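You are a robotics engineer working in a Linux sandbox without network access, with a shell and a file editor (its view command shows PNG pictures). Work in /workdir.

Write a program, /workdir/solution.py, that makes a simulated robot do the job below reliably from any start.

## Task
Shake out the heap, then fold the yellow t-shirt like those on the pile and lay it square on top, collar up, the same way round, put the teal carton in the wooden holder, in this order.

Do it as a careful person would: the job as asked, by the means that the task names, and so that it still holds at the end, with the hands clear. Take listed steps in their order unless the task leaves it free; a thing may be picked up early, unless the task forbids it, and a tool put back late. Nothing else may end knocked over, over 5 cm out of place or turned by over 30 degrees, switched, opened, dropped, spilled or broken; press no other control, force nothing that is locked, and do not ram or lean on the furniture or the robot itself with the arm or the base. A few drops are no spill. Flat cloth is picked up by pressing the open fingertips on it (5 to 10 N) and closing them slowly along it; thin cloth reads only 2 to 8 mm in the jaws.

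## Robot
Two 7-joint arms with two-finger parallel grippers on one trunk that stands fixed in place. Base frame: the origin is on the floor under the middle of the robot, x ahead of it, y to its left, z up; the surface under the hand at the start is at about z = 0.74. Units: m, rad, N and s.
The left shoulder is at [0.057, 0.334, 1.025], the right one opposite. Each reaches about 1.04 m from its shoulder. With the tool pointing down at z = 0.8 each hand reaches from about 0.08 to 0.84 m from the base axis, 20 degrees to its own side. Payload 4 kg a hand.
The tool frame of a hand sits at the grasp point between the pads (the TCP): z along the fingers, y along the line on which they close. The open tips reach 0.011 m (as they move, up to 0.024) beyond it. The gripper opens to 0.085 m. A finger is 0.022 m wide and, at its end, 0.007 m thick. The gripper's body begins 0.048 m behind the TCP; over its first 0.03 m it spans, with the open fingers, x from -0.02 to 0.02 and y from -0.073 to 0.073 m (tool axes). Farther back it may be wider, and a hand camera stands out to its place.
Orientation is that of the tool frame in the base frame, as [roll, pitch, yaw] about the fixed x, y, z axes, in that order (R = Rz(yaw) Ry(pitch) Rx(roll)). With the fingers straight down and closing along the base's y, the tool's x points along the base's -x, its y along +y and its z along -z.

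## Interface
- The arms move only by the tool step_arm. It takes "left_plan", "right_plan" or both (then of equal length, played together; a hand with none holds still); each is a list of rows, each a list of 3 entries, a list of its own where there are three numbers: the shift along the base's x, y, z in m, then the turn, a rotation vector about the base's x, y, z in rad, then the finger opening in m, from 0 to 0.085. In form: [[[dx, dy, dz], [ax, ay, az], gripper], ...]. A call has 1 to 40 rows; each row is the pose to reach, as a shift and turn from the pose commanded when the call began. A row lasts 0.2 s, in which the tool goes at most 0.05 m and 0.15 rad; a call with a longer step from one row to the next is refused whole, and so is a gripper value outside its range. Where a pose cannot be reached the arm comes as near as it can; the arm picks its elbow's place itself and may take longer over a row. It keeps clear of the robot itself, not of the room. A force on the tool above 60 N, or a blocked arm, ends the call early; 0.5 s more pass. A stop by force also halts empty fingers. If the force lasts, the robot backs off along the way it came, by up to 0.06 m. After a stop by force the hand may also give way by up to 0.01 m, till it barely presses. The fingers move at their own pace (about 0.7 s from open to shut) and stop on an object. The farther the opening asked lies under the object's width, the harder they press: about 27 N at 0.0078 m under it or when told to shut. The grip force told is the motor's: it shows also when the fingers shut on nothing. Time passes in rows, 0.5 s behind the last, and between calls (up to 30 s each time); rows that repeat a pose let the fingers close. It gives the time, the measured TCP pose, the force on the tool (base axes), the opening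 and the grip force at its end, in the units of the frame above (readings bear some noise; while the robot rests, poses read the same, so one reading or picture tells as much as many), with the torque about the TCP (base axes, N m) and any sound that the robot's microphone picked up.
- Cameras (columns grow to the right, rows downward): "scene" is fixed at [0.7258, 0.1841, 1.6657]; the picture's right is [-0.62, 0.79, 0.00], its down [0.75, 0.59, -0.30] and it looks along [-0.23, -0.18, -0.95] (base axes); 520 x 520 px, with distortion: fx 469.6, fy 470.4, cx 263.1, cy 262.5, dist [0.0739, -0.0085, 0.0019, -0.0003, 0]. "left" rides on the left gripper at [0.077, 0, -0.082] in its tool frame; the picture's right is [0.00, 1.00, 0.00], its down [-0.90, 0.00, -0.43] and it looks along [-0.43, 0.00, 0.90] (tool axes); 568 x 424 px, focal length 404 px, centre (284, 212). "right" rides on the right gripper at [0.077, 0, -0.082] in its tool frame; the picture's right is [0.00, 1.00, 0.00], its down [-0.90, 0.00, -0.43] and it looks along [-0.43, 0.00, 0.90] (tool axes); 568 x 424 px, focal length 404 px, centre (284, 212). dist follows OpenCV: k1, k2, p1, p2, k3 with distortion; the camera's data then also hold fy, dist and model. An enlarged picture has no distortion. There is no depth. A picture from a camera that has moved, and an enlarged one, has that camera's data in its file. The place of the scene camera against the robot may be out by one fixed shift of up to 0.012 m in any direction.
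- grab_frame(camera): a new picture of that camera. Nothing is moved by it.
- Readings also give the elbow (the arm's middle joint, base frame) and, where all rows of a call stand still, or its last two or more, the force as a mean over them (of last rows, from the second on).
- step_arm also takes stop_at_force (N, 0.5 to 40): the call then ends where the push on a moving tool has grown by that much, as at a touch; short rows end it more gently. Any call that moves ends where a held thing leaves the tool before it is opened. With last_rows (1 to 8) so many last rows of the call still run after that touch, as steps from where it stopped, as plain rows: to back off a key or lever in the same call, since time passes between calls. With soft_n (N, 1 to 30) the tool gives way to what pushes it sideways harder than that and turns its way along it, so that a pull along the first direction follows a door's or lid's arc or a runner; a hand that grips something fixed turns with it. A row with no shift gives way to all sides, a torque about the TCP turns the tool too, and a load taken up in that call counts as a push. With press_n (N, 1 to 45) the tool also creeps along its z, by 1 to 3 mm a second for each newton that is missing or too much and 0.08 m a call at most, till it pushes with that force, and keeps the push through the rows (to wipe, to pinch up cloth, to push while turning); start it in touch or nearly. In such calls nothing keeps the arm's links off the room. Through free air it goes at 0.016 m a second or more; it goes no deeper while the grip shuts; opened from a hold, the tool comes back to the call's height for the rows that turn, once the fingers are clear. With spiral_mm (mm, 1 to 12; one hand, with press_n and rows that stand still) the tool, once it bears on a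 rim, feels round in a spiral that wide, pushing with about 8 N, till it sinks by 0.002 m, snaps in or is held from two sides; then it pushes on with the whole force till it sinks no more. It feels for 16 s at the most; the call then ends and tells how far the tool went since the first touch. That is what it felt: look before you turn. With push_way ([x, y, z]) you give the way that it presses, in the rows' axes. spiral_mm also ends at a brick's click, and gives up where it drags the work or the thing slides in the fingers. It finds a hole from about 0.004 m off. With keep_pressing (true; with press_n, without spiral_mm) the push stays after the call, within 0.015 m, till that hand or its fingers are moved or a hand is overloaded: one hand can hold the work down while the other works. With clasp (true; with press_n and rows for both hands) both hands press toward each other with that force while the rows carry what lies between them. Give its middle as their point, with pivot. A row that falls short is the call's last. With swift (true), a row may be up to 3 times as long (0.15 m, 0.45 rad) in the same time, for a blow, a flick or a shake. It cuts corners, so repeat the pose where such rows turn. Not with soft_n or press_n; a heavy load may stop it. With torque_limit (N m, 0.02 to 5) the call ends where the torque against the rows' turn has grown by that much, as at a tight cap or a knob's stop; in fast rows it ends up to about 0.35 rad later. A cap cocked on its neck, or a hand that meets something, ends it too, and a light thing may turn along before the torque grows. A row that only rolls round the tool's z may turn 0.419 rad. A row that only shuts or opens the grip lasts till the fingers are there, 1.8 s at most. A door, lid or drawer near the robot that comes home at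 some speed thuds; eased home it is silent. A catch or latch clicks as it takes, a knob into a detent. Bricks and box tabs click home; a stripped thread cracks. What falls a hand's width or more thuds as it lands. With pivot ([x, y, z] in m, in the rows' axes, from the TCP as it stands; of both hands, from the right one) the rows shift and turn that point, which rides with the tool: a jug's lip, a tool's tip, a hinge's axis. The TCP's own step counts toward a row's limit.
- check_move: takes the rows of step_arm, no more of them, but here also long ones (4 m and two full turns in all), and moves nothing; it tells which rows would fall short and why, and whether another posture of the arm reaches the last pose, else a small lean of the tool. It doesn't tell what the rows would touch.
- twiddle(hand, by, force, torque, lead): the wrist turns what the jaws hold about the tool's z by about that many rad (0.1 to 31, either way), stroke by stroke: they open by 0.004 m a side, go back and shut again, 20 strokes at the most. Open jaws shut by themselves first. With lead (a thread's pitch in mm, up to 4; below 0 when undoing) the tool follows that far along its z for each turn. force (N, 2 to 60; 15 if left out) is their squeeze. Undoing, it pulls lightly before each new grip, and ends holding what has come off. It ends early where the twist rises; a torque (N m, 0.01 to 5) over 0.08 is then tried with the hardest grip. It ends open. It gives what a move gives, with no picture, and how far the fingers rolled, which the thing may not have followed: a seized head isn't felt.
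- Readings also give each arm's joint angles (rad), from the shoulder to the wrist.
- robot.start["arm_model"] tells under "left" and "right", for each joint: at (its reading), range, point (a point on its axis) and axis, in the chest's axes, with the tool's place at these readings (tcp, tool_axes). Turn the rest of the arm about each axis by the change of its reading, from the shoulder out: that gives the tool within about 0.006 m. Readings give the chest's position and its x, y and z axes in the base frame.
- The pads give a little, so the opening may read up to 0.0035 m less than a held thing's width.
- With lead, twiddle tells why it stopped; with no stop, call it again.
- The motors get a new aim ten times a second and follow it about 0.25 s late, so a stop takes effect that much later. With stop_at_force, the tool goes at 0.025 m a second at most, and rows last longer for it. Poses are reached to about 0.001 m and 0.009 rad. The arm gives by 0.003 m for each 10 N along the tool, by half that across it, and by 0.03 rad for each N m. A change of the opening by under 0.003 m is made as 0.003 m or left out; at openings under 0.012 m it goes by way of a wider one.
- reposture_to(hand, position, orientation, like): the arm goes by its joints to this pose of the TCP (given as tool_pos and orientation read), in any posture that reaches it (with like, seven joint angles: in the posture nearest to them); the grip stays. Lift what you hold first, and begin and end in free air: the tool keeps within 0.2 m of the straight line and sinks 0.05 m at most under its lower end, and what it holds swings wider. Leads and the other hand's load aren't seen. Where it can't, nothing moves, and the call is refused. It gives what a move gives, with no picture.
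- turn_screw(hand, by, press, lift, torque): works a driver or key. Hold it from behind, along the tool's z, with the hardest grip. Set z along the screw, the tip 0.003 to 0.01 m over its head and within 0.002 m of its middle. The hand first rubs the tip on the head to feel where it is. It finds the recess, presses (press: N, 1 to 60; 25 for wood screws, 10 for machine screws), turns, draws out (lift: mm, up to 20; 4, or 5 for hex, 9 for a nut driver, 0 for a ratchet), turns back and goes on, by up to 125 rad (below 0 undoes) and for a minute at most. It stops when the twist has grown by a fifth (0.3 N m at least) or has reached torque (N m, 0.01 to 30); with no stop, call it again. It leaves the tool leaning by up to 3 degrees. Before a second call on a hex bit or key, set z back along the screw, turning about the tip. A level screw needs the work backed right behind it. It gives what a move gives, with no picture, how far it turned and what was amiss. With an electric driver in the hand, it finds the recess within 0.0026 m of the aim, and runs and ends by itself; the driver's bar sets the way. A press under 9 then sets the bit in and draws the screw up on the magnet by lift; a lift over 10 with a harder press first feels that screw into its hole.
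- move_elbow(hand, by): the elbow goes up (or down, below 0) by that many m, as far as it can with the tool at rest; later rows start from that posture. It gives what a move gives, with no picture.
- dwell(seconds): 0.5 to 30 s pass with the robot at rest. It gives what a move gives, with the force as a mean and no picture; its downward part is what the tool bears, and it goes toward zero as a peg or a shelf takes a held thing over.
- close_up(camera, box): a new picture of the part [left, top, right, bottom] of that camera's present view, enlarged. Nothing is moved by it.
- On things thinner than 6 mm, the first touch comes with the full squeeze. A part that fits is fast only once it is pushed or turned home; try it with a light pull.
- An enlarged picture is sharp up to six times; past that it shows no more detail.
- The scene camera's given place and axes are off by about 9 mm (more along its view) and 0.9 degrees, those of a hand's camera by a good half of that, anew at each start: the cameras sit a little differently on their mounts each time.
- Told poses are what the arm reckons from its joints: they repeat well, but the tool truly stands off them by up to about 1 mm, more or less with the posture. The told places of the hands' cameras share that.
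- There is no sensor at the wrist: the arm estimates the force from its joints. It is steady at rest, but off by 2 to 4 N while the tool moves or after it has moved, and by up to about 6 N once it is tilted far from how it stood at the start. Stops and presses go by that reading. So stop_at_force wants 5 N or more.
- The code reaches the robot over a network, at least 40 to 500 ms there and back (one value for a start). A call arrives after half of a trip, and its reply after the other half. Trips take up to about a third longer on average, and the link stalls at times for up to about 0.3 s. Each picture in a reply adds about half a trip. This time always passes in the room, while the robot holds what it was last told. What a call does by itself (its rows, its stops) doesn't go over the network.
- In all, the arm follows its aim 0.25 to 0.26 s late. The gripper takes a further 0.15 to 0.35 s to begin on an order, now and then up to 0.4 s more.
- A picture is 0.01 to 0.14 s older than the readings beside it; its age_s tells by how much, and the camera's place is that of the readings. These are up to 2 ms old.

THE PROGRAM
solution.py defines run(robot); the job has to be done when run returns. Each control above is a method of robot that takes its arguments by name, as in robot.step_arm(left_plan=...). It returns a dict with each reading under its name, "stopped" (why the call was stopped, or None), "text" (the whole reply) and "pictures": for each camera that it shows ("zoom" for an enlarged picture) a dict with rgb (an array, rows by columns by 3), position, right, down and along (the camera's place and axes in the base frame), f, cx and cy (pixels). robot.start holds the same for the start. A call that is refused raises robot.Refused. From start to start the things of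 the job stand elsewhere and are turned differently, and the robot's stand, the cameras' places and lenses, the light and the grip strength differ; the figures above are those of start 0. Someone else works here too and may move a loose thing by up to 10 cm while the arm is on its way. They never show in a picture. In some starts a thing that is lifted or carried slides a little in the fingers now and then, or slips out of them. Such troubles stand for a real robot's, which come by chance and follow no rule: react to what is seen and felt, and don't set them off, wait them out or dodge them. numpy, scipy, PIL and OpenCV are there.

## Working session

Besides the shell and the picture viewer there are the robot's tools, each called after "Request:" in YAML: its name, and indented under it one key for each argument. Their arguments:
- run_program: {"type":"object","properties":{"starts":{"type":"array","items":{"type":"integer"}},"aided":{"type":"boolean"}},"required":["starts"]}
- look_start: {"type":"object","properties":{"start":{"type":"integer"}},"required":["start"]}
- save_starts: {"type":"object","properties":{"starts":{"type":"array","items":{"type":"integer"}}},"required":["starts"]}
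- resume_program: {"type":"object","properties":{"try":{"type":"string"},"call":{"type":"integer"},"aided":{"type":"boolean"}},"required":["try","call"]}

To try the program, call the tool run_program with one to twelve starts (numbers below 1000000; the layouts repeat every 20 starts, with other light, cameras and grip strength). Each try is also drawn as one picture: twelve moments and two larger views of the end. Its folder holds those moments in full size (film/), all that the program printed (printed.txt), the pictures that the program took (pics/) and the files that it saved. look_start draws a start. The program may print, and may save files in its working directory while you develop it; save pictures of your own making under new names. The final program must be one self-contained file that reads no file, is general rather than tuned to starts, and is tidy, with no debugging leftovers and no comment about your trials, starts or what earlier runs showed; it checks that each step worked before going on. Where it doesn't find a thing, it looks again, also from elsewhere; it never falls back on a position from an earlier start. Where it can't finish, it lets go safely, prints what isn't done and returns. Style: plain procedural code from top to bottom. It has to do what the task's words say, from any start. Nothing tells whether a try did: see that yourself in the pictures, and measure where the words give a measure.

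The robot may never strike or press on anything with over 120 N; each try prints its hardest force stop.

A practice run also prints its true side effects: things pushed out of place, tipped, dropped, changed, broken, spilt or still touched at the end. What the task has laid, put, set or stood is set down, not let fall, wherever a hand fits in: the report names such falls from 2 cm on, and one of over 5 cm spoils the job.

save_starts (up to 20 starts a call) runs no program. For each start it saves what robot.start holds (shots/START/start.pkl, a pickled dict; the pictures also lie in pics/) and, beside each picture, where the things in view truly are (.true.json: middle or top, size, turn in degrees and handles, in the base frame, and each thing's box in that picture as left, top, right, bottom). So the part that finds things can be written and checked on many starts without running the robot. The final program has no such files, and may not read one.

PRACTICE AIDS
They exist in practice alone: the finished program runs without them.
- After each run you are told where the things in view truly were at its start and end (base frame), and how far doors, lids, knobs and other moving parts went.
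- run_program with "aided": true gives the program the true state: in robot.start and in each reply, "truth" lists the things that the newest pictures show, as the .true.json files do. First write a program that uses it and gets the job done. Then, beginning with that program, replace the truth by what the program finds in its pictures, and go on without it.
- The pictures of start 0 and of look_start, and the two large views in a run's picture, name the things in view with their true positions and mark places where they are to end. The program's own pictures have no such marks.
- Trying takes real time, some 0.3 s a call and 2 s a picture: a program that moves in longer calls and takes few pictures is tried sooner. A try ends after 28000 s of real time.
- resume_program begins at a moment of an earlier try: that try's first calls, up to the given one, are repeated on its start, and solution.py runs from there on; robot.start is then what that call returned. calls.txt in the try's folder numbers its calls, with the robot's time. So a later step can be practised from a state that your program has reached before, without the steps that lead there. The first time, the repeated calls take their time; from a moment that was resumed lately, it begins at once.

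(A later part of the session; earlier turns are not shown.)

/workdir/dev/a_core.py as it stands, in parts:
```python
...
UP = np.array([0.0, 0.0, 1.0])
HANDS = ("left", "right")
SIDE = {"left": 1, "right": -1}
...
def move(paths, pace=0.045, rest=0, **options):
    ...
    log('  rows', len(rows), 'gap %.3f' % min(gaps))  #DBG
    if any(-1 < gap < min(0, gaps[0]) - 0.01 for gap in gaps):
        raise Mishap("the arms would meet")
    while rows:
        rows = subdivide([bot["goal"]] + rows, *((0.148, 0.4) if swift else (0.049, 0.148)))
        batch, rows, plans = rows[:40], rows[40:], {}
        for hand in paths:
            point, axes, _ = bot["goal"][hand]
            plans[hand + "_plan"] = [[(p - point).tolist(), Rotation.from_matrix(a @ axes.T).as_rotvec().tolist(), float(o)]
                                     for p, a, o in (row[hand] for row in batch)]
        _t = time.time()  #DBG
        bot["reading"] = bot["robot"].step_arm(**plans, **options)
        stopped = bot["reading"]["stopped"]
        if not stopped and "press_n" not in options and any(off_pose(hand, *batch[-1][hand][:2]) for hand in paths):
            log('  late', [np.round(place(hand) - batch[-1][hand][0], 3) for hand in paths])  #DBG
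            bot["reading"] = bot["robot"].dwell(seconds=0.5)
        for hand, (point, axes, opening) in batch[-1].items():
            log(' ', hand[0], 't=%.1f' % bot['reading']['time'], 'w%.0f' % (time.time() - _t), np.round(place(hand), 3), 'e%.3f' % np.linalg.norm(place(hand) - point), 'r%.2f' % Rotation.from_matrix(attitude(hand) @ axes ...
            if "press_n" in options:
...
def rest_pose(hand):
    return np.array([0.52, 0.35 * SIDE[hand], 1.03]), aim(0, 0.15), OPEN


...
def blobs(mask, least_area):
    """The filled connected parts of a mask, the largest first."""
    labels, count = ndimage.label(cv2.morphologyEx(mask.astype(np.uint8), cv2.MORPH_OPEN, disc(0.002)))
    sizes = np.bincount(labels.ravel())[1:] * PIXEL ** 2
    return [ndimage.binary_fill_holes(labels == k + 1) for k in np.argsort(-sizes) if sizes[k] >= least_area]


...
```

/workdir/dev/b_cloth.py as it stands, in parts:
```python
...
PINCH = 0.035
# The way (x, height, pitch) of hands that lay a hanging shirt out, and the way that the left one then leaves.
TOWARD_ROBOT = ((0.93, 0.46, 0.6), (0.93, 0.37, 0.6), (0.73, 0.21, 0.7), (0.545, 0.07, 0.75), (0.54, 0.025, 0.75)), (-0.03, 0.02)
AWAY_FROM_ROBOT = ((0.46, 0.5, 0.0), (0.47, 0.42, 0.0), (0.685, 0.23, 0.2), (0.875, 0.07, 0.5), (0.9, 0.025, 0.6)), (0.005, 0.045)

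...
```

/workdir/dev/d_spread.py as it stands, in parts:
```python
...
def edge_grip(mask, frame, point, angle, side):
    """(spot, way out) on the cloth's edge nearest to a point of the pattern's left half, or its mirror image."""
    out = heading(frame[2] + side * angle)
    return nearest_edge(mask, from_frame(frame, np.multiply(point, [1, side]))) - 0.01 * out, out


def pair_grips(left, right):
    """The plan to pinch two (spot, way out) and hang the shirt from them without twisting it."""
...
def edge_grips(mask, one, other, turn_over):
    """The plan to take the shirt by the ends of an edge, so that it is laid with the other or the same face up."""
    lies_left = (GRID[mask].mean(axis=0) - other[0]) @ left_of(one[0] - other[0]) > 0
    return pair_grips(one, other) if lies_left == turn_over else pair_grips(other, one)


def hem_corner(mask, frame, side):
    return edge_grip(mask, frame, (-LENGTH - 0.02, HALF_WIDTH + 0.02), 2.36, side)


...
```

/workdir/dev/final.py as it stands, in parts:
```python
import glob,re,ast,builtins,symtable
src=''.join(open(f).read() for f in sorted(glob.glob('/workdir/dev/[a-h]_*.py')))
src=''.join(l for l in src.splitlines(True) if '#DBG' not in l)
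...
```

```bash
cd /workdir; sed -n 420,860p solution.py
```

```text
def holding(point, axes):
    """The station of a shut hand that has its cloth at this point."""
    return point - TIP * axes[:, 2], axes, None


def held(hand):
    point, axes, _ = bot["goal"][hand]
    return point + TIP * axes[:, 2]


def carry(paths, **options):
    """Move hands that hold cloth, and make sure that they get there and still hold it."""
    stopped = move(paths, **options)
    if not all(holds_cloth(hand) for hand in paths):
        raise Mishap("the cloth slipped")
    if stopped and "stop_at_force" not in options:
        raise Mishap("an arm was held up")


def pinch_poses(hand, spot, across, yaw_cost):
    """Reachable (cost, point, axes, yaw) to pinch a spot with the jaws closing along across, the best first."""
    poses = []
    spot = spot if len(spot) == 3 else at(spot, 0)
    for yaw in outward(hand, spot) + np.arange(-2.4, 2.41, 0.15):
        twist = wrap(yaw - bearing(across) - np.pi / 2, np.pi)
        for tilt in np.arange(-0.4, 1.01, 0.1):
            axes = aim(yaw, tilt)
            point = spot - fingertips(axes, PINCH)
            cost = twist ** 2 + (0.6 if tilt > 0 else 1.2) * tilt ** 2 + yaw_cost(yaw)
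            if cost < 5 and abs(yaw) < 2.9 and arm_joints(hand, point, axes):
                poses.append((cost, point, axes, yaw))
    return sorted(poses, key=lambda pose: pose[0])


def facing(angle):
    """The cost of a yaw for a hand that is to have its camera on the side of this bearing."""
    return lambda yaw: np.inf if abs(yaw - angle) > np.pi / 2 else 0.0


def plan_pinch(spots):
    """(cost, {hand: (point, axes, yaw)}) for {hand: (spot, across, yaw cost)} with the arms clear of each other."""
    combos = [(0.0, {})]
    for hand in spots:
        poses = pinch_poses(hand, *spots[hand])
        poses = poses[:80] + poses[80::5]
        combos = [(cost + pose[0], {**chosen, hand: pose[1:]}) for cost, chosen in combos for pose in poses]
    for cost, chosen in sorted(combos, key=lambda combo: combo[0])[:8000]:
        if arm_gap(chosen) > 0.03 and arm_gap({hand: within_reach(hand, point + 0.07 * UP, axes)
                                               for hand, (point, axes, _) in chosen.items()}) > 0.028:
            return cost, chosen
    return np.inf, None


def pinch(poses, least=CLOTH_IN_JAWS):
    """Press the open fingertips on the cloth and close them along it; tells whether each hand holds this much of it."""
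    if poses is None:
        raise Mishap("the cloth is out of reach")
    over = {hand: [(poses[hand][0] + offset, poses[hand][1], PINCH) for offset in ([0, 0.05 * SIDE[hand], 0.14], 0.07 * UP)]
            if hand in poses else rest_pose(hand) for hand in HANDS}
    try:
        move(over, pace=0.09)
    except Mishap:
        move({hand: rest_pose(hand) for hand in HANDS}, pace=0.09)
        move(over, pace=0.09)
    move({hand: (pose[0] + 0.005 * UP, pose[1], None) for hand, pose in poses.items()}, pace=0.03)
    move({hand: [(None, None, PINCH), (None, None, 0.0)] for hand in poses}, press_n=7, push_way=[0, 0, -1])
    if all(jaws(hand) > least for hand in poses):
        return True
    let_go({hand: np.zeros(2) for hand in poses})
    return False


def let_go(away):
    """Open the jaws and leave the way given for each hand, then upward."""
    move({hand: (None, None, 0.03) for hand in away})
    move({hand: [(bot["goal"][hand][0] + np.append(way, height), None, None) for height in (0.015, 0.08)]
          for hand, way in away.items()})


def shake(hands):
    """Jerk the hanging shirt up and down, to and fro."""
    jerks = [np.array([0.05, 0, -0.09]), np.array([0.05, 0, -0.09]), np.zeros(3), np.zeros(3)] * 3
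    carry({hand: [(bot["goal"][hand][0] + jerk, None, None) for jerk in jerks] for hand in hands}, pace=0.14)


def trail_out(hand, nearest=0.51):
    """Let the shirt hang from one hand, shake it, and lay it out lengthwise until the hand is this near."""
    start, end = np.array([0.87, LAY_Y + 0.15 * SIDE[hand]]), np.array([nearest, LAY_Y - 0.13 * SIDE[hand]])
    axes = aim(0, 0.3)
    carry({hand: [holding(at(held(hand), 0.57), axes), holding(at(start - [0.1, 0], 0.58), axes)]})
    shake([hand])
    carry({hand: [holding(at(start, 0.48), axes), holding(at(end, 0.02), axes)]})
    let_go({hand: 0.04 * unit(end - start)})


def lift_path(ends, yaws):
    """Stations that lift two held spots and swing them round to face the robot, and the hands' yaws at the end."""
    line, middle = ends["left"] - ends["right"], (ends["left"] + ends["right"]) / 2
    swing = wrap(np.pi / 2 - bearing(line))
    last = {hand: np.copysign(np.pi / 2, yaws[hand] + swing) for hand in HANDS}
    paths = {hand: [] for hand in HANDS}
    for share, height in ((0, 0.12), (0.25, 0.24), (0.5, 0.34), (0.75, 0.44), (1, 0.52)):
        centre = middle + share * (np.array([0.68, LAY_Y]) - middle)
        half = 0.47 * np.linalg.norm(line) * heading(bearing(line) + share * swing)
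        points = {hand: at(centre + SIDE[hand] * half, height) for hand in HANDS}
        axes = clear_axes(points, {hand: yaws[hand] + share * (last[hand] - yaws[hand]) for hand in HANDS})
        for hand in HANDS:
            paths[hand].append(holding(points[hand], axes[hand]))
    return paths, last


def hang(poses):
    """Lift the shirt by two points so that it faces the robot, and pull it taut; gives the hands' yaws."""
    width = np.linalg.norm(held("left") - held("right"))
    paths, yaws = lift_path({hand: held(hand)[:2] for hand in HANDS}, {hand: poses[hand][2] for hand in HANDS})
    carry(paths)
    carry({hand: (bot["goal"][hand][0] + [0, SIDE[hand] * (0.54 - width) / 2, 0], None, None) for hand in HANDS},
          pace=0.003, stop_at_force=5)
    carry({hand: (bot["goal"][hand][0] - [0, SIDE[hand] * 0.006, 0], None, None) for hand in HANDS})
    return yaws


def lay_out(poses, way, leave):
    """Hang the shirt from two pinched points, shake it and lay it out."""
    yaws = hang(poses)
    shake(HANDS)
    width = held("left")[1] - held("right")[1]
    paths = {}
    for hand in HANDS:
        inward = aim(yaws[hand], 0.4 if yaws[hand] * SIDE[hand] < 0 else 0.15, -SIDE[hand] * np.pi / 2)
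        paths[hand] = [holding(at([x, LAY_Y + SIDE[hand] * width / 2], height), turn([0, -pitch, 0]) @ inward)
                       for x, height, pitch in way]
    carry(paths, pace=0.04)
    let_go({hand: np.multiply(leave, [1, SIDE[hand]]) for hand in HANDS})


def recover():
    """Free the hands after a mishap; cloth that one of them still holds up is laid on the table."""
    lifting = [hand for hand in HANDS if holds_cloth(hand) and held(hand)[2] > TABLE + 0.04][-1:]
    free = [hand for hand in HANDS if hand not in lifting]
    move({hand: (None, None, 0.04) for hand in free})
    for hand in free:
        clear = bot["goal"][hand][0] + [0, 0.03 * SIDE[hand], 0.08 if place(hand)[2] < 1.0 else 0.0]
        move({hand: [(clear, None, None), rest_pose(hand)]})
    for hand in lifting:
        trail_out(hand, 0.56)


# ---------------------------------------------------------------- the shirt's shape

# Half the outline of a flat t-shirt: toward the collar, to the left; the collar's tips are at zero.
LENGTH, HALF_WIDTH = 0.44, 0.155
HALF_PATTERN = np.array([[-0.013, 0], [-0.01, 0.03], [0, 0.05], [-0.05, 0.15], [-0.1, 0.235], [-0.185, 0.197],
                         [-0.18, HALF_WIDTH], [-LENGTH, HALF_WIDTH], [-LENGTH, 0]])
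PATTERN = np.vstack([HALF_PATTERN, HALF_PATTERN[-2:0:-1] * [1, -1]])


def from_frame(frame, points):
    """Points given along and across a frame (x, y, angle) as places on the table."""
    along = heading(frame[2])
    return frame[:2] + np.asarray(points) @ np.array([along, left_of(along)])


def into_frame(frame, places):
    along = heading(frame[2])
    return (np.asarray(places) - frame[:2]) @ np.array([along, left_of(along)]).T


def filled(polygon):
    return cv2.fillPoly(np.zeros(GRID.shape[:2], np.uint8), [np.round(to_view(polygon)).astype(np.int32)], 1) > 0


def along_edges(polygon, step=0.008):
    return np.vstack([np.linspace(a, b, max(round(np.linalg.norm(b - a) / step), 1), endpoint=False)
                      for a, b in zip(polygon, np.roll(polygon, -1, axis=0))])


def edge_distance(mask):
    """Distance from the mask's edge, below zero inside."""
    inside = mask.astype(np.uint8)
    return PIXEL * (cv2.distanceTransform(1 - inside, cv2.DIST_L2, 3) - cv2.distanceTransform(inside, cv2.DIST_L2, 3))


def fit_pattern(mask, angles):
    """The frame in which the flat pattern fits the mask best, and how much of the two overlaps."""
    distance, points = edge_distance(mask), along_edges(PATTERN)
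    middle = GRID[mask].mean(axis=0)
    fits = []
    for angle in angles:
        frame = np.append(middle + 0.215 * heading(angle), angle)
        for scale in (0.03, 0.006):
            frame = optimize.least_squares(lambda f: sample(distance, from_frame(f, points)), frame, loss="cauchy",
                                           f_scale=scale, x_scale=[1, 1, 5], diff_step=None, max_nfev=15).x
        pattern = filled(from_frame(frame, PATTERN))
        fits.append(((pattern & mask).sum() / (pattern | mask).sum(), frame))
    return max(fits, key=lambda fit: fit[0])[::-1]


def find_shoulders(mask):
    """The frame in which collar and shoulders of the pattern fit the mask's edge best, and the mean misfit."""
    distance = edge_distance(mask)
    top = along_edges(PATTERN, 0.005)
    top = top[(top[:, 0] > -0.062) & (abs(top[:, 1]) < 0.18)]
    weights = np.where(abs(top[:, 1]) < 0.065, 2.0, 1.0)
    chest = np.array([[along, across] for along in (-0.08, -0.11, -0.14) for across in np.linspace(-0.12, 0.12, 7)])

    def misfit(frame):
        off = np.minimum(abs(sample(distance, from_frame(frame, top))), 0.012)
        return np.average(off, weights=weights) + 0.02 * np.mean(sample(distance, from_frame(frame, chest)) > 0)

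    edge = outline(mask)
    starts = []
    for k in range(0, len(edge), 5):
        angle = bearing(edge[k - 50] - edge[(k + 50) % len(edge)]) + np.pi / 2
        starts += [np.append(edge[k] + 0.01 * heading(a), a) for a in (angle, angle + np.pi)]
    fits = [optimize.least_squares(lambda f: sample(distance, from_frame(f, top)), frame, loss="cauchy", f_scale=0.005,
                                   x_scale=[1, 1, 8], max_nfev=15).x for frame in sorted(starts, key=misfit)[:12]]
    frame = min(fits, key=misfit)
    return frame, misfit(frame)


def printed(view, mask):
    """Where the print shows on the cloth: it is much less red than the rest."""
    soft = cv2.GaussianBlur(view, (0, 0), 1)
    redness = soft[..., 0] / np.maximum(soft[..., 1], 0.02)
    inner = cv2.erode(mask.astype(np.uint8), disc(0.012)) > 0
    return inner & (redness < 0.9 * np.median(redness[mask])) & (soft[..., 1] > 0.55 * np.median(soft[mask][:, 1]))


def rectangle(length, width):
    return np.array([[1, 1], [1, -1], [-1, -1], [-1, 1]]) * [length / 2, width / 2]


def box_frame(mask, angle):
    """(frame, length, width) of the smallest box round a mask; the frame sits in the middle, turned near angle."""
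    middle, _, turned = cv2.minAreaRect(outline(mask).astype(np.float32))
    frame = np.array([*middle, angle + wrap(np.radians(turned) - angle, np.pi / 2)])
    return frame, *np.ptp(into_frame(frame, outline(mask)), axis=0)


def hull_corners(mask):
    """The corners of the shirt's hull in order, each as (place, way out, share of cloth around it)."""
    hull = cv2.convexHull(outline(mask).astype(np.float32))
    found = []
    cloth = GRID[mask]
    for point in cv2.approxPolyDP(hull, 0.014, True)[:, 0].astype(float):
        near = cloth[np.linalg.norm(cloth - point, axis=1) < 0.05]
        found.append((point, unit(point - near.mean(axis=0)), len(near) * PIXEL ** 2 / (np.pi * 0.05 ** 2)))
    return found


def covered(mask, frame, polygon):
    """The share of a polygon, given in the frame, that the mask covers."""
    return mask[filled(from_frame(frame, polygon))].mean()


# ---------------------------------------------------------------- shaking the heap out

BODY = np.array([[-0.06, 0.145], [-0.43, 0.145], [-0.43, -0.145], [-0.06, -0.145]])
SLEEVE = np.array([[-0.07, 0.16], [-0.103, 0.226], [-0.176, 0.194], [-0.17, 0.16]])
SLEEVE_TIP = np.array([-0.1, 0.235])
LEAST_PRINT = 0.0003
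MOST_SHAKES = 40


def look_at_table(height=0.003):
    """Top view and mask of the loose shirt; no mask if it is not on the free part of the table."""
    for spot in ((0.645, -0.04), (0.7, 0.06)):
        shot = look_from(spot, 0.62, tilt=0.55)
        view = top_view(shot, height)
        found = blobs(yellow(view) & ~bot["board"], 0.004)
        if found:
            return view, found[0]
    return view, None


def see_shirt():
    mask = look_at_table()[1]
    if mask is None:
        raise Mishap("the shirt is not where it was")
    return mask


def edge_grip(mask, frame, point, angle, side):
    """(spot, way out) on the cloth's edge nearest to a point of the pattern's left half, or its mirror image."""
    out = heading(frame[2] + side * angle)
    return nearest_edge(mask, from_frame(frame, np.multiply(point, [1, side]))) - 0.01 * out, out


def pair_grips(left, right):
    """The plan to pinch two (spot, way out) and hang the shirt from them without twisting it."""
    swing = wrap(np.pi / 2 - bearing(left[0] - right[0]))
    if abs(swing) > 1.95:
        return np.inf, None

    def yaw_cost(hand):
        return lambda yaw: 0.2 * (abs(yaw + swing) - np.pi / 2) ** 2 + 0.4 * ((yaw + swing) * SIDE[hand] > 0)

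    cost, poses = plan_pinch({"left": (*left, yaw_cost("left")), "right": (*right, yaw_cost("right"))})
    return cost + 0.3 * swing ** 2, poses


def edge_grips(mask, one, other, turn_over):
    """The plan to take the shirt by the ends of an edge, so that it is laid with the other or the same face up."""
    lies_left = (GRID[mask].mean(axis=0) - other[0]) @ left_of(one[0] - other[0]) > 0
    return pair_grips(one, other) if lies_left == turn_over else pair_grips(other, one)


def hem_corner(mask, frame, side):
    return edge_grip(mask, frame, (-LENGTH - 0.02, HALF_WIDTH + 0.02), 2.36, side)


def hem_grips(mask, frame, turn_over):
    """The plan to take the shirt by its hem; it is then laid away from the robot, which shows the other face."""
    return edge_grips(mask, hem_corner(mask, frame, 1), hem_corner(mask, frame, -1), not turn_over)


def shoulder_grips(mask, frame, turn_over):
    return pair_grips(*(edge_grip(mask, frame, (-0.05, 0.15), 0.47, SIDE[hand] * (1 if turn_over else -1))
                        for hand in HANDS))


def side_grips(mask, frame, turn_over):
    """The plan to take the shirt by a shoulder and the hem below it, so that it is laid crosswise."""
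    plans = [edge_grips(mask, edge_grip(mask, frame, (-0.047, 0.14), 0.47, side), hem_corner(mask, frame, side), turn_over)
             for side in (1, -1)]
    return min(plans, key=lambda plan: plan[0])


def corner_grips(mask, dice):
    """The plan to take a crumpled shirt by two neighbouring corners, or a heap by one."""
    corners = [(point - 0.014 * out, out, share) for point, out, share in hull_corners(mask)]
    plans = []
    if max(np.linalg.norm(a[0] - b[0]) for a in corners for b in corners) > 0.35:
        for a, b in zip(corners, corners[1:] + corners[:1]):
            span = np.linalg.norm(a[0] - b[0])
            merit = 8 * (a[2] + b[2]) + 5 * abs(span - 0.3) + 2 * (max(a[0][0], b[0][0]) < 0.6) + dice()
            if 0.2 < span < 0.44:
                plans += [(merit + 0.2 * cost, poses) for cost, poses in (pair_grips(a[:2], b[:2]), pair_grips(b[:2], a[:2]))]
    for corner, hand in itertools.product(corners, HANDS):
        cost, poses = plan_pinch({hand: (*corner[:2], facing(0))})
        plans.append((20 + 10 * corner[2] + 0.2 * cost + 2 * (hand == "left") + dice(), poses))
    return min(plans, key=lambda plan: plan[0])


def choose_grips(mask, frame, overlap, front_up):
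    """Where to take the shirt next, on the way to its lying flat, face down, with the collar toward the robot.

    A kind of grip that has been used twice in a row is passed over.
    """
    collar, misfit = (frame, 0) if overlap > 0.85 else find_shoulders(mask)
    used = bot["grips used"]
    for kind, suits, plan, fit, turn_over in (("hem", overlap > 0.78, hem_grips, frame, front_up),
                                              ("shoulders", misfit < 0.0045, shoulder_grips, collar, front_up),
                                              ("side", overlap > 0.76, side_grips, frame, front_up),
                                              ("collar", misfit < 0.0045, shoulder_grips, collar, not front_up)):
        poses = plan(mask, fit, turn_over)[1] if suits and used[-2:] != [kind, kind] else None
        if poses:
            used.append(kind)
            return poses
    used.append("corners")
    return corner_grips(mask, lambda: bot["dice"].uniform(0, 0.3 * len(used)))[1]


def ready_frame(mask):
    """The frame of a shirt that lies open with its collar out and toward the robot, else None."""
    frame, _ = fit_pattern(mask, [np.pi])
    collar, misfit = find_shoulders(mask)
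    along, across = into_frame(frame, collar[:2])
    beyond = edge_distance(filled(from_frame(frame, PATTERN)))[mask].max()
    if (abs(wrap(frame[2] - np.pi)) < 0.25 and covered(mask, frame, BODY) > 0.96 and beyond < 0.04
            and misfit < 0.0045 and abs(along) < 0.025 and abs(across) < 0.02):
        return np.append(from_frame(frame, [along, across / 2]), frame[2])
    return None


def tucked_sleeves(mask, frame):
    """The hands on whose side a sleeve does not lie out."""
    return [hand for hand in HANDS if covered(mask, frame, SLEEVE * [1, -SIDE[hand]]) < 0.85]


def shake_out():
    """Shake the shirt out and lay it down until it lies face down with its collar toward the robot; gives its mask and frame."""
    for attempt in range(MOST_SHAKES - len(bot["grips used"])):
        view, mask = look_at_table()
        if mask is None:
            take_off_pile()
            continue
        frame, overlap = fit_pattern(mask, np.arange(8) * np.pi / 4)
        front_up = area(printed(view, mask)) > LEAST_PRINT
        ready = ready_frame(mask) if attempt and overlap > 0.8 and not front_up else None
        if ready is not None and (bot["grips used"][-1:] == ["hem"] or not tucked_sleeves(mask, ready)):
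            return mask, ready
        poses = choose_grips(mask, frame, overlap, front_up)
        if not pinch(poses):
            continue
        if len(poses) == 1:
            trail_out(*poses)
        else:
            lay_out(poses, *(AWAY_FROM_ROBOT if bot["grips used"][-1] == "hem" else TOWARD_ROBOT))
    raise Failed("the t-shirt would not lie flat")


# ---------------------------------------------------------------- smoothing it out

def zone(frame, along=(-1, 1), across=(-1, 1)):
    """The part of the top view between these bounds in a frame."""
    x, y = np.moveaxis(into_frame(frame, GRID), -1, 0)
    return (x > min(along)) & (x < max(along)) & (y > min(across)) & (y < max(across))


def take(mask, grips, inset, lean=0.0, least=CLOTH_IN_JAWS):
    """Pinch the shirt inside its outermost points for {hand: (zone, way out, camera's side)}; gives the poses and inset.

    A lean lowers the outer finger. After a miss it looks again and goes farther in.
    """
    for deeper, enough in ((0.0, least), (0.006, least), (0.013, CLOTH_IN_JAWS)):
        _, poses = plan_pinch({hand: (farthest(mask & part, out) - (inset + deeper) * out, out, facing(side))
                               for hand, (part, out, side) in grips.items()})
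        poses = poses and {hand: (point, turn(lean * np.append(left_of(grips[hand][1]), 0)) @ axes, yaw)
                           for hand, (point, axes, yaw) in poses.items()}
        if pinch(poses, enough):
            return poses, inset + deeper
        mask = see_shirt()
    raise Mishap("the cloth will not be pinched")


def draw(targets, ways):
    """Draw held cloth along the table toward these places and leave it there."""
    move({hand: [holding(at(spot, 0.015), bot["goal"][hand][1]) for spot in (held(hand), target)]
          for hand, target in targets.items()}, pace=0.015)
    let_go({hand: 0.025 * way for hand, way in ways.items()})


def flip_sleeves(mask, frame, hands):
    """Lift tucked sleeves, set them down moving inward so that their ends trail out, and slide them back."""
    inward = {hand: heading(frame[2] + SIDE[hand] * np.pi / 2) for hand in hands}
    poses, _ = take(mask, {hand: (zone(frame, across=-SIDE[hand] * np.array([0.155, 0.165])),
                                  heading(frame[2] - SIDE[hand] * 0.5), SIDE[hand] * np.pi / 2) for hand in hands}, 0.01)
    path = ((0.015, 0.015, 0.06), (0.04, 0.02, 0.105), (0.04, 0.02, 0.105), (0.025, 0.035, 0.08), (0.005, 0.075, 0.025),
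            (0.003, 0.07, 0.012), (0, 0.008, 0.012))
```

```bash
cd /workdir; sed -n 860,1290p solution.py
```

```text
            (0.003, 0.07, 0.012), (0, 0.008, 0.012))
    carry({hand: [holding(at(held(hand)[:2] - back * heading(frame[2]) + across * inward[hand], height), poses[hand][1])
                  for back, across, height in path] for hand in hands}, pace=0.025)
    let_go({hand: np.zeros(2) for hand in hands})


def pull_sleeves(mask, frame):
    """Draw the sleeves out flat by their tips."""
    ways = {hand: heading(frame[2] - SIDE[hand] * 1.35) for hand in HANDS}
    _, inset = take(mask, {hand: (zone(frame, (-0.22, 0)), ways[hand], 0) for hand in HANDS}, 0.01)
    draw({hand: from_frame(frame, SLEEVE_TIP * [1, -SIDE[hand]]) - (inset - 0.003) * ways[hand] for hand in HANDS}, ways)


def pull_hem(mask, frame):
    """Draw the body out flat by the corners of the hem."""
    ways = {hand: heading(wrap(frame[2] + np.pi) + SIDE[hand] * np.pi / 4) for hand in HANDS}
    _, inset = take(mask, {hand: (True, way, bearing(way) - SIDE[hand] * np.pi / 2) for hand, way in ways.items()}, 0.016)
    corner = np.array([-LENGTH, HALF_WIDTH - 0.004]) + 0.6 * inset * np.array([1, -1])
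    draw({hand: from_frame(frame, corner * [1, -SIDE[hand]]) for hand in HANDS}, ways)


def smooth_shirt(mask, frame):
    """Bring out sleeves that are tucked in; gives the mask and frame of the flat shirt."""
    for _ in range(2):
        tucked = tucked_sleeves(mask, frame)
        if not tucked:
            break
        flip_sleeves(mask, frame, tucked)
        mask = see_shirt()
        pull_sleeves(mask, frame)
        mask = see_shirt()
        frame = fit_pattern(mask, [np.pi])[0]
        if covered(mask, frame, BODY) < 0.98:
            pull_hem(mask, frame)
            mask = see_shirt()
        frame = ready_frame(mask)
        if frame is None:
            raise Mishap("the shirt got out of shape")
    return mask, frame


# ---------------------------------------------------------------- folding

def arc(start, end, rise):
    """The way of an edge that is folded over from one spot to another."""
    return [at(start + (0.25 - 0.25 * np.cos(np.pi * share) + 0.5 * share) * (end - start),
               rise * np.linalg.norm(end - start) * np.sin(np.pi * share) + 0.018 * share)
            for share in np.linspace(0, 1, 7)[1:]]


def fold_side(mask, frame, side, width, slack):
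    """Fold one side onto the back, held by the corner of the hem and by the cuff, which is left this much slack."""
    near, far = HANDS[::side]
    poses, _ = take(mask, {near: (zone(frame, (-0.128, -0.118)), heading(frame[2] + side * np.pi / 2), 0),
                           far: (zone(frame, (-1, -0.3)), heading(frame[2] + side * 2.0), 0)}, 0.011)
    paths = {}
    for hand, taken_up, rise in ((near, slack, 0.39), (far, 0.002, 0.6)):
        along, across = into_frame(frame, held(hand)[:2])
        end = from_frame(frame, [along, side * (width + taken_up) - across])
        paths[hand] = [holding(point, poses[hand][1]) for point in arc(held(hand)[:2], end, rise)]
    carry(paths, pace=0.03)
    let_go({hand: 0.025 * heading(frame[2] - side * np.pi / 2) for hand in HANDS})


def off_centre(frame, mask=None):
    """How far to the left of a frame's axis the lower half of the shirt lies, in a mask or else for the scene camera."""
    mask = yellow(top_view(picture("scene"))) if mask is None else mask
    part = mask & zone(frame, (0.265, 0.335), (-0.16, 0.16))
    return into_frame(frame, GRID[part])[:, 1].mean() if area(part) > 0.01 else np.nan


def fold_collar_over(mask, frame, length):
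    """Draw the shirt nearer by its shoulders and lay the upper half over the lower, so that it comes to this length."""
    upper, lower = (GRID[mask & zone(frame, along)].mean(axis=0) for along in ((-0.12, -0.03), (-0.42, -0.3)))
    frame = np.append(upper, bearing(lower - upper))
    poses, inset = take(mask, {hand: (zone(frame, across=SIDE[hand] * np.array([0.066, 0.074])), -heading(frame[2]),
                                      frame[2] + SIDE[hand] * np.pi / 2) for hand in HANDS}, 0.009, lean=0.12, least=0.002)
    left, right = (into_frame(frame, held(hand)[:2])[0] for hand in HANDS)
    frame[:2] = from_frame(frame, [(left + right) / 2 - 0.08, 0])
    hem = into_frame(frame, farthest(mask & zone(frame, across=(-0.03, 0.03)), heading(frame[2])))[0]
    end = hem + 2 * length - 3.5 * inset - 0.492

    def follow(path, lead):
        """Carry the shoulders along (along, height, pitch, share of the left hand's lead) in the frame."""
        carry({hand: [holding(at(from_frame(frame, [along + SIDE[hand] * share * lead / 2, SIDE[hand] * 0.07]), height),
                              turn([0, -pitch, 0]) @ poses[hand][1]) for along, height, pitch, share in path]
               for hand in HANDS}, pace=0.035)

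    camera_error = off_centre(frame) - off_centre(frame, mask)
    follow(((0.07, 0.04, 0, 1), (0, 0.1, 0, 1)), left - right)
    swung = np.nan_to_num(off_centre(frame) - camera_error) / 0.3
    frame[2] += swung
    follow(((0.08, 0.125, 0, 0.5), (0.2, 0.125, 0.15, -0.5), (end - 0.08, 0.1, 0.3, -1), (end - 0.02, 0.06, 0.4, -1),
            (end, 0.035, 0.4, -1)), left - right + 0.14 * swung)
    let_go({hand: 0.02 * heading(frame[2]) for hand in HANDS})


def fold_shirt(mask, frame):
    _, length, width, _ = bot["pile"]
    for side, slack in ((-1, 0.012), (1, 0.026)):
        fold_side(mask, frame, side, width, slack)
        mask = see_shirt()
        if (side * into_frame(frame, GRID[mask])[:, 1]).max() > width / 2 + 0.03:
            raise Mishap("a side did not stay folded")
    fold_collar_over(mask, frame, length)


def collar_offset(mask, frame):
    """How far to the left of the middle the collar's notch lies in the far edge of the folded shirt."""
    distance, edge = edge_distance(mask), along_edges(PATTERN, 0.004)
    notch = edge[(edge[:, 0] > -0.02) & (abs(edge[:, 1]) < 0.06)]
    far = into_frame(frame, GRID[mask])[:, 0].max()
    fits = [np.append(from_frame(frame, [far - back, across]), frame[2] + angle) for back in np.arange(-0.004, 0.016, 0.002)
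            for across in np.arange(-0.04, 0.041, 0.002) for angle in np.arange(-0.2, 0.21, 0.05)]
    best = min(fits, key=lambda fit: np.minimum(abs(sample(distance, from_frame(fit, notch))), 0.006).mean())
    return into_frame(frame, best[:2])[1]


def see_folded():
    """Mask, frame and length of the folded shirt, which has to be square and of the pile's size, collar up."""
    _, pile_length, pile_width, _ = bot["pile"]
    view, mask = look_at_table(0.015)
    if mask is None or area(printed(view, mask)) < LEAST_PRINT:
        raise Mishap("the front is not on top")
    frame, length, width = box_frame(mask, 0.0)
    if (not 0.003 < length - pile_length < 0.031 or not -0.014 < width - pile_width < 0.022
            or area(mask) < 0.87 * length * width or abs(collar_offset(mask, frame)) > 0.019):
        raise Mishap("the fold is not neat")
    return mask, frame, length


# ---------------------------------------------------------------- the pile

SCOOP = 0.05

# (back from its place, height over the pile, pitch): the hands stay pitched up until the collar has touched down.
LANDING = ((0.17, 0.155, 0.6), (0.125, 0.125, 0.6), (0.055, 0.085, 0.6), (0.031, 0.063, 0.7), (0.011, 0.043, 0.7),
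           (0.004, 0.025, 0.7), (0.004, 0.025, 0.7), (0.007, 0.018, 0.45), (0.011, 0.018, 0.15))


def height_of(shots, mask):
    """The height at which two pictures agree best over a part of the top view."""
    reds = [cv2.GaussianBlur(shot["rgb"][..., 0].astype(np.float32), (0, 0), 1) for shot in shots]

    def agreement(height):
        points = np.column_stack([GRID[mask], np.full(mask.sum(), TABLE + height)])
        return np.corrcoef([ndimage.map_coordinates(red, project(shot, points)[::-1], order=1)
                            for red, shot in zip(reds, shots)])[0, 1]

    return max(np.arange(0.01, 0.15, 0.001), key=agreement)


def pile_mask(view):
    """The stack of yellow shirts that lies on the blue board, or None."""
    blue = board_blue(view)
    for mask in blobs(yellow(view), 0.02):
        distance = edge_distance(mask)
        if blue[(distance > 0.002) & (distance < 0.02)].mean() > 0.2:
            return mask
    return None


def survey_pile():
    """Note the pile's frame (toward the collar), length, width and height, and where its board lies."""
    for spot in LOOKOUTS:
        shots = [look_from(spot, 0.5)]
        mask = pile_mask(top_view(shots[0], 0.04))
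        if mask is None:
            continue
        shots.append(look_from(GRID[mask].mean(axis=0) - [0.03, 0], 0.5))
        height = height_of(shots, cv2.erode(mask.astype(np.uint8), disc(0.03)) > 0)
        view = top_view(shots[1], height - 0.008)
        mask = pile_mask(view)
        if mask is not None and printed(view, mask).any():
            found = box_frame(mask, bearing(GRID[mask].mean(axis=0) - GRID[printed(view, mask)].mean(axis=0)))
            bot["pile"] = *found, height
            bot["board"] = zone(found[0], (-0.15, 0.15), (-found[2] / 2 - 0.11, 1))
            return
    raise Failed("the pile is nowhere to be seen")


def scoop(mask, frame, along):
    """Slide a finger of each hand under a side of the folded shirt and clamp all its layers."""
    poses, slides = {}, {}
    for hand in HANDS:
        toward = frame[2] - SIDE[hand] * 0.95
        axes = aim(toward + SIDE[hand] * np.pi / 2, 0.8, toward)
        lower_tip = axes @ [0, -np.sign(axes[2, 1]) * (SCOOP / 2 + 0.007), 0.019]
        edge = farthest(mask & zone(frame, (along - 0.01, along + 0.01)), heading(frame[2] + SIDE[hand] * np.pi / 2))
        poses[hand] = at(edge - 0.018 * heading(toward), 0.004) - lower_tip, axes
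        slides[hand] = 0.026 * np.append(heading(toward), 0)
    move({hand: [(point + offset, axes, SCOOP) for offset in ([0, 0.05 * SIDE[hand], 0.14], 0.06 * UP)]
          for hand, (point, axes) in poses.items()}, pace=0.09)
    move({hand: (point, axes, None) for hand, (point, axes) in poses.items()}, pace=0.02)
    move({hand: (None, None, None) for hand in HANDS}, rest=2, press_n=4, push_way=[0, 0, -1])
    move({hand: (bot["goal"][hand][0] + slides[hand], None, None) for hand in HANDS}, pace=0.006)
    carry({hand: (None, None, 0.0) for hand in HANDS})


def carry_to_pile(mask, frame, length):
    """Lift the folded shirt by its sides below the shoulders and lay it on the pile, fold first."""
    pile, _, _, top = bot["pile"]
    scoop(mask, frame, length / 2 - 0.095)
    holds = {hand: into_frame(frame, held(hand)[:2]) for hand in HANDS}
    attitudes = {hand: turn(-frame[2] * UP) @ bot["goal"][hand][1] for hand in HANDS}

    def stations(frame, path):
        return {hand: [holding(at(from_frame(frame, holds[hand] - [back, 0]), height),
                               turn(frame[2] * UP) @ turn([0, -pitch, 0]) @ attitudes[hand])
                       for back, height, pitch in path] for hand in HANDS}

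    carry(stations(frame, [(0.02, 0.07, 0.3), (0.07, 0.15, 0.6), (0.12, top + 0.205, 0.6)]), pace=0.025)
    carry(stations(pile, [(0.17, top + 0.205, 0.6)]), pace=0.03, rest=2)
    carry(stations(pile, [(back, top + height, pitch) for back, height, pitch in LANDING]), pace=0.015)
    shift(HANDS, 0.014 * UP, 0.062, rest=2)
    move({hand: [(point - 0.04 * axes[:, 2] + height * UP, None, None) for height in (0, 0.09)]
          for hand, (point, axes, _) in bot["goal"].items()}, pace=0.015)


def look_at_pile():
    """Two pictures of the pile, the second from straight above."""
    return [look_from(bot["pile"][0][:2] - offset, 0.5) for offset in ([0.03, 0.12], [0.03, 0])]


def lies_on_pile():
    """Whether the shirt lies flat and square on the pile, with its print in the middle and its collar out."""
    pile, length, width, top = bot["pile"]
    shots = look_at_pile()
    height = height_of(shots, filled(from_frame(pile, rectangle(length - 0.08, width - 0.06))))
    view = top_view(shots[1], top + 0.015)
    mask = next((mask for mask in blobs(yellow(view), 0.02) if sample(mask, pile[None, :2])[0] > 0.5), None)
    if mask is None or area(printed(view, mask)) < LEAST_PRINT:
        return False
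    beyond = (abs(into_frame(pile, GRID[mask])) - [length / 2, width / 2]).max()
    along, across = into_frame(pile, GRID[printed(view, mask)].mean(axis=0))
    neck = into_frame(pile, farthest(mask & zone(pile, across=(across - 0.01, across + 0.01)), heading(pile[2])))[0]
    return (0.012 < height - top < 0.06 and beyond < 0.021 and abs(across) < 0.022 and -0.06 < along < -0.015
            and neck - along > 0.59 * length)


def take_off_pile():
    """Pinch the shirt where it lies highest on the pile and lay it out on the table again."""
    pile, length, width, top = bot["pile"]
    shots = look_at_pile()
    spots = [from_frame(pile, [along * length, across * width]) for along in (-0.3, 0, 0.3) for across in (-0.25, 0.25)]
    heights = [height_of(shots, np.linalg.norm(GRID - spot, axis=2) < 0.03) for spot in spots]
    if max(heights) < top + 0.01:
        raise Mishap("the shirt is nowhere to be seen")
    if pinch(plan_pinch({"left": (at(spots[np.argmax(heights)], top + 0.015), heading(np.pi / 2), facing(0))})[1]):
        trail_out("left", 0.62)


# ---------------------------------------------------------------- the carton

BOARD, HOLDER_FLOOR, HOLDER_RIM, HOLDER_WALL, CARTON_HEIGHT = 0.009, 0.013, 0.027, 0.006, 0.028
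GRIP_DEPTH = 0.014
LOOKOUTS = ((0.61, 0.3), (0.6, 0.44), (0.6, 0.12), (0.74, 0.3))


def teal(view):
    hue, saturation, value = hsv(view)
    coloured = (hue > 165) & (hue < 199) & (saturation > 0.16)
    strong = cv2.morphologyEx((coloured & (saturation > 0.35)).astype(np.uint8), cv2.MORPH_OPEN, disc(0.002))
    glare = (value > 1.12) & (cv2.dilate(strong, disc(0.04)) > 0)
    return cv2.morphologyEx((coloured | glare).astype(np.uint8), cv2.MORPH_OPEN, disc(0.004)) > 0


def wooden(view):
    hue, saturation, _ = hsv(view)
    return (hue > 12) & (hue < 39) & (saturation > 0.22) & (saturation < 0.66)


def board_blue(view):
    hue, saturation, _ = hsv(view)
    return (hue > 200) & (hue < 230) & (saturation > 0.13)


def find_box(shot, colour, low, high, shortest, longest):
    """(frame, length, width) of an upright box of this colour between two heights, or None."""
    masks = [ndimage.binary_fill_holes(cv2.morphologyEx(colour(top_view(shot, height)).astype(np.uint8),
                                                        cv2.MORPH_CLOSE, disc(0.004))) for height in (low, high)]
    for mask in blobs(cv2.morphologyEx((masks[0] & masks[1]).astype(np.uint8), cv2.MORPH_OPEN, disc(0.006)), 0.001):
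        frame, length, width = box_frame(mask, 0.0)
        if width > length:
            frame, length, width = box_frame(mask, np.pi / 2)
        if shortest < length < longest and 1.3 < length / width < 2.8 and area(mask) > 0.88 * length * width:
            return frame, length, width
    return None


def find_holder(shot):
    return find_box(shot, wooden, BOARD, HOLDER_RIM, 0.09, 0.14)


def find_carton(shot):
    """(frame, length, width, height of its foot) of the carton, or None."""
    found = find_box(shot, teal, BOARD + 0.01, CARTON_HEIGHT, 0.05, 0.085)
    if found is None:
        return None
    around = from_frame(found[0], along_edges(rectangle(found[1] + 0.03, found[2] + 0.03)))
    on_board, in_holder = (sample(colour(top_view(shot, BOARD)), around).mean() for colour in (board_blue, wooden))
    foot = HOLDER_FLOOR if in_holder > 0.4 else BOARD if on_board > 0.3 else 0.0
    found = find_box(shot, teal, foot, foot + CARTON_HEIGHT, 0.05, 0.085)
    return found and (*found, foot)


def still_there(shot, carton):
    """Whether all the teal near a carton lies within its outline, however much of it glare hides."""
    frame, length, width, foot = carton
    places = into_frame(frame, GRID[teal(top_view(shot, foot + CARTON_HEIGHT / 2))])
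    beyond = (abs(places) - [length / 2, width / 2]).max(axis=1)
    return np.sum(beyond < 0.012) > max(100, 10 * np.sum((beyond > 0.012) & (beyond < 0.04)))


def search(find, name):
    """Look for a thing from one place after the other."""
    for spot in LOOKOUTS:
        shot = look_from(spot, 0.48)
        found = find(shot)
        if found:
            return found
    raise Failed(f"the {name} is nowhere to be seen")


def over_box(frame, height, crosswise, opening=None):
    """The station with the fingertips at this height over a box, the jaws closing on its ends or its sides."""
    axes = aim(wrap(frame[2] + (0 if crosswise else np.pi / 2) + 0.8, np.pi) - 0.8)
    return at(frame, height + (0.018 if crosswise else 0.013)), axes, opening


def take_carton(carton, crosswise):
    """Grip the carton after a last look from just above it; gives its width in the jaws, or None."""
    for _ in range(4):
        move({"left": over_box(carton[0], 0.125, crosswise, OPEN)}, pace=0.09, rest=1)
        shot = picture()
        before, carton = carton, find_carton(shot) or (carton if still_there(shot, carton) else None)
        if carton is None:
            return None
        if np.linalg.norm(carton[0][:2] - before[0][:2]) < 0.02:
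            break
    frame, length, width, foot = carton
    span, top = width if crosswise else length, foot + CARTON_HEIGHT
    move({"left": over_box(frame, top + 0.012, crosswise, min(span + 0.02, OPEN))})
    if not move({"left": over_box(frame, top - GRIP_DEPTH, crosswise)}, pace=0.005, stop_at_force=8):
        move({"left": (None, None, span - 0.01)})
        if abs(jaws("left") - span) < 0.007:
            return jaws("left")
    move({"left": (None, None, OPEN)})
    shift(["left"], 0.1 * UP)
    return None


def set_carton_down(holder, crosswise, span):
    """Carry the gripped carton to the holder and let it go once it stands."""
    tips = CARTON_HEIGHT - GRIP_DEPTH
    shift(["left"], 0.035 * UP, pace=0.02)
    move({"left": over_box(holder, HOLDER_RIM + tips + 0.017, crosswise)}, pace=0.03)
    if jaws("left") > span - 0.003:
        move({"left": over_box(holder, HOLDER_FLOOR + tips - 0.004, crosswise)}, pace=0.003, stop_at_force=5)
    move({"left": (None, None, min(span + 0.012, OPEN))})
    shift(["left"], 0.1 * UP)


def stow_carton():
    for attempt in range(7):
        holder, length, width = search(find_holder, "holder")
        carton = find_carton(picture()) or search(find_carton, "carton")
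        corners_in_holder = into_frame(holder, from_frame(carton[0], rectangle(*carton[1:3])))
        if np.all(abs(corners_in_holder) < np.array([length, width]) / 2 - HOLDER_WALL + 0.002):
            return
        ends = from_frame(carton[0], [[way * (carton[1] / 2 + 0.012), 0] for way in (-1, 1)])
        hemmed_in = np.all(abs(into_frame(holder, ends)) < np.array([length, width]) / 2 + 0.01, axis=1).any()
        crosswise = hemmed_in != (attempt in (3, 4))
        span = take_carton(carton, crosswise)
        if span:
            set_carton_down(holder, crosswise, span)
    raise Failed("the carton will not go into the holder")


# ---------------------------------------------------------------- the job

def fold_onto_pile():
    """Shake the shirt out, fold it and lay it on the pile; start over where a step goes wrong."""
    troubled = False
    for _ in range(20):
        try:
            if troubled:
                recover()
            troubled = False
            fold_shirt(*smooth_shirt(*shake_out()))
            survey_pile()
            carry_to_pile(*see_folded())
            if lies_on_pile():
                return
            take_off_pile()
        except Mishap as mishap:
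            troubled = True
    raise Failed("the t-shirt would not be folded neatly")


def stand_down():
    """Set down what the hands still hold, and take them clear."""
    loaded = [hand for hand in HANDS if holds_cloth(hand) or jaws(hand) > bot["goal"][hand][2] + 0.004]
    if loaded:
        shift(loaded, (TABLE + 0.03 - min(place(hand)[2] for hand in loaded)) * UP, stop_at_force=6)
        move({hand: (None, None, min(jaws(hand) + 0.03, OPEN)) for hand in loaded})
    for hand in HANDS:
        above = np.maximum(bot["goal"][hand][0], [-np.inf, -np.inf, TABLE + 0.18])
        with contextlib.suppress(Mishap):
            move({hand: [(above, None, None), rest_pose(hand)]})


def run(robot):
    begin(robot)
    to_do = ["the t-shirt is not folded on the pile", "the carton is not in the holder"]
    try:
        for hand in HANDS:
            settle_posture(hand)
        calibrate(LOOKOUTS[0])
        survey_pile()
        fold_onto_pile()
        to_do.pop(0)
        stow_carton()
    except (Failed, Mishap, robot.Refused) as trouble:
        print(f"Not done, as {trouble}: {'; '.join(to_do)}.")
    stand_down()
```

```bash
cd /workdir; cp -r dev/[a-h]_*.py /tmp/ ; mkdir -p dev/old/v5; cp dev/[a-h]_*.py dev/old/v5/; python3 - <<'EOF'
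import re
def rep(f,a,b):
    p='/workdir/dev/'+f; s=open(p).read()
    assert s.count(a)==1,(f,a,s.count(a))
    open(p,'w').write(s.replace(a,b))
rep('a_core.py','''            plans[hand + "_plan"] = [[(p - point).tolist(), Rotation.from_matrix(a @ axes.T).as_rotvec().tolist(), float(o)]
                                     for p, a, o in (row[hand] for row in batch)]''',
'''            plans[hand + "_plan"] = [
                [(p - point).tolist(), Rotation.from_matrix(a @ axes.T).as_rotvec().tolist(), float(opening)]
                for p, a, opening in (row[hand] for row in batch)]''')
rep('a_core.py','labels, count = ndimage.label','labels, _ = ndimage.label')
rep('b_cloth.py','''TOWARD_ROBOT = ((0.93, 0.46, 0.6), (0.93, 0.37, 0.6), (0.73, 0.21, 0.7), (0.545, 0.07, 0.75), (0.54, 0.025, 0.75)), (-0.03, 0.02)
AWAY_FROM_ROBOT = ((0.46, 0.5, 0.0), (0.47, 0.42, 0.0), (0.685, 0.23, 0.2), (0.875, 0.07, 0.5), (0.9, 0.025, 0.6)), (0.005, 0.045)''',
'''TOWARD_ROBOT = (((0.93, 0.46, 0.6), (0.93, 0.37, 0.6), (0.73, 0.21, 0.7), (0.545, 0.07, 0.75), (0.54, 0.025, 0.75)),
                (-0.03, 0.02))
AWAY_FROM_ROBOT = (((0.46, 0.5, 0.0), (0.47, 0.42, 0.0), (0.685, 0.23, 0.2), (0.875, 0.07, 0.5), (0.9, 0.025, 0.6)),
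                   (0.005, 0.045))''')
rep('b_cloth.py','''    over = {hand: [(poses[hand][0] + offset, poses[hand][1], PINCH) for offset in ([0, 0.05 * SIDE[hand], 0.14], 0.07 * UP)]
            if hand in poses else rest_pose(hand) for hand in HANDS}''',
'''    over = {hand: rest_pose(hand) for hand in HANDS}
    for hand, (point, axes, _) in poses.items():
        over[hand] = [(point + offset, axes, PINCH) for offset in ([0, 0.05 * SIDE[hand], 0.14], 0.07 * UP)]''')
rep('d_spread.py','''    plans = [edge_grips(mask, edge_grip(mask, frame, (-0.047, 0.14), 0.47, side), hem_corner(mask, frame, side), turn_over)
             for side in (1, -1)]
    return min(plans, key=lambda plan: plan[0])''',
'''    sides = [(edge_grip(mask, frame, (-0.047, 0.14), 0.47, side), hem_corner(mask, frame, side)) for side in (1, -1)]
    return min((edge_grips(mask, *ends, turn_over) for ends in sides), key=lambda plan: plan[0])''')
rep('d_spread.py','''                plans += [(merit + 0.2 * cost, poses) for cost, poses in (pair_grips(a[:2], b[:2]), pair_grips(b[:2], a[:2]))]''',
'''                plans += [(merit + 0.2 * cost, poses)
                          for cost, poses in (pair_grips(a[:2], b[:2]), pair_grips(b[:2], a[:2]))]''')
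rep('d_spread.py','''"""Shake the shirt out and lay it down until it lies face down with its collar toward the robot; gives its mask and frame."""''',
'''"""Shake the shirt out until it lies face down with its collar toward the robot; gives its mask and frame."""''')
EOF
grep -n "Pinch the shirt inside\|inward\[hand\], height\|heading(frame\[2\] - SIDE\[hand\] \* 0.5)\|SLEEVE_TIP \* \|bearing(way) - SIDE\|How far to the left of a frame\|lean=0.12\|for back in np.arange" dev/[a-h]_*.py; sed -n 1,51p dev/h_run.py
```

```text
dev/d_spread.py:166:    """Pinch the shirt inside its outermost points for {hand: (zone, way out, camera's side)}; gives the poses and inset.
dev/d_spread.py:192:                                  heading(frame[2] - SIDE[hand] * 0.5), SIDE[hand] * np.pi / 2) for hand in hands}, 0.01)
dev/d_spread.py:195:    carry({hand: [holding(at(held(hand)[:2] - back * heading(frame[2]) + across * inward[hand], height), poses[hand][1])
dev/d_spread.py:204:    draw({hand: from_frame(frame, SLEEVE_TIP * [1, -SIDE[hand]]) - (inset - 0.003) * ways[hand] for hand in HANDS}, ways)
dev/d_spread.py:210:    _, inset = take(mask, {hand: (True, way, bearing(way) - SIDE[hand] * np.pi / 2) for hand, way in ways.items()}, 0.016)
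dev/e_fold.py:28:    """How far to the left of a frame's axis the lower half of the shirt lies, in a mask or else for the scene camera."""
dev/e_fold.py:40:                                      frame[2] + SIDE[hand] * np.pi / 2) for hand in HANDS}, 0.009, lean=0.12, least=0.002)
dev/e_fold.py:80:    fits = [np.append(from_frame(frame, [far - back, across]), frame[2] + angle) for back in np.arange(-0.004, 0.016, 0.002)


# ---------------------------------------------------------------- the job

def fold_onto_pile():
    """Shake the shirt out, fold it and lay it on the pile; start over where a step goes wrong."""
    troubled = False
    for _ in range(20):
        try:
            if troubled:
                recover()
            troubled = False
            fold_shirt(*smooth_shirt(*shake_out()))
            survey_pile()
            carry_to_pile(*see_folded())
            if lies_on_pile():
                return
            log('NOT NEAT')  #DBG
            take_off_pile()
        except Mishap as mishap:
            log('MISHAP', mishap, bot['reading']['time'])  #DBG
            troubled = True
    raise Failed("the t-shirt would not be folded neatly")


def stand_down():
    """Set down what the hands still hold, and take them clear."""
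    loaded = [hand for hand in HANDS if holds_cloth(hand) or jaws(hand) > bot["goal"][hand][2] + 0.004]
    if loaded:
        shift(loaded, (TABLE + 0.03 - min(place(hand)[2] for hand in loaded)) * UP, stop_at_force=6)
        move({hand: (None, None, min(jaws(hand) + 0.03, OPEN)) for hand in loaded})
    for hand in HANDS:
        above = np.maximum(bot["goal"][hand][0], [-np.inf, -np.inf, TABLE + 0.18])
        with contextlib.suppress(Mishap):
            move({hand: [(above, None, None), rest_pose(hand)]})


def run(robot):
    begin(robot)
    to_do = ["the t-shirt is not folded on the pile", "the carton is not in the holder"]
    try:
        for hand in HANDS:
            settle_posture(hand)
        calibrate(LOOKOUTS[0])
        survey_pile()
        fold_onto_pile()
        to_do.pop(0)
        stow_carton()
    except (Failed, Mishap, robot.Refused) as trouble:
        print(f"Not done, as {trouble}: {'; '.join(to_do)}.")
    stand_down()
```

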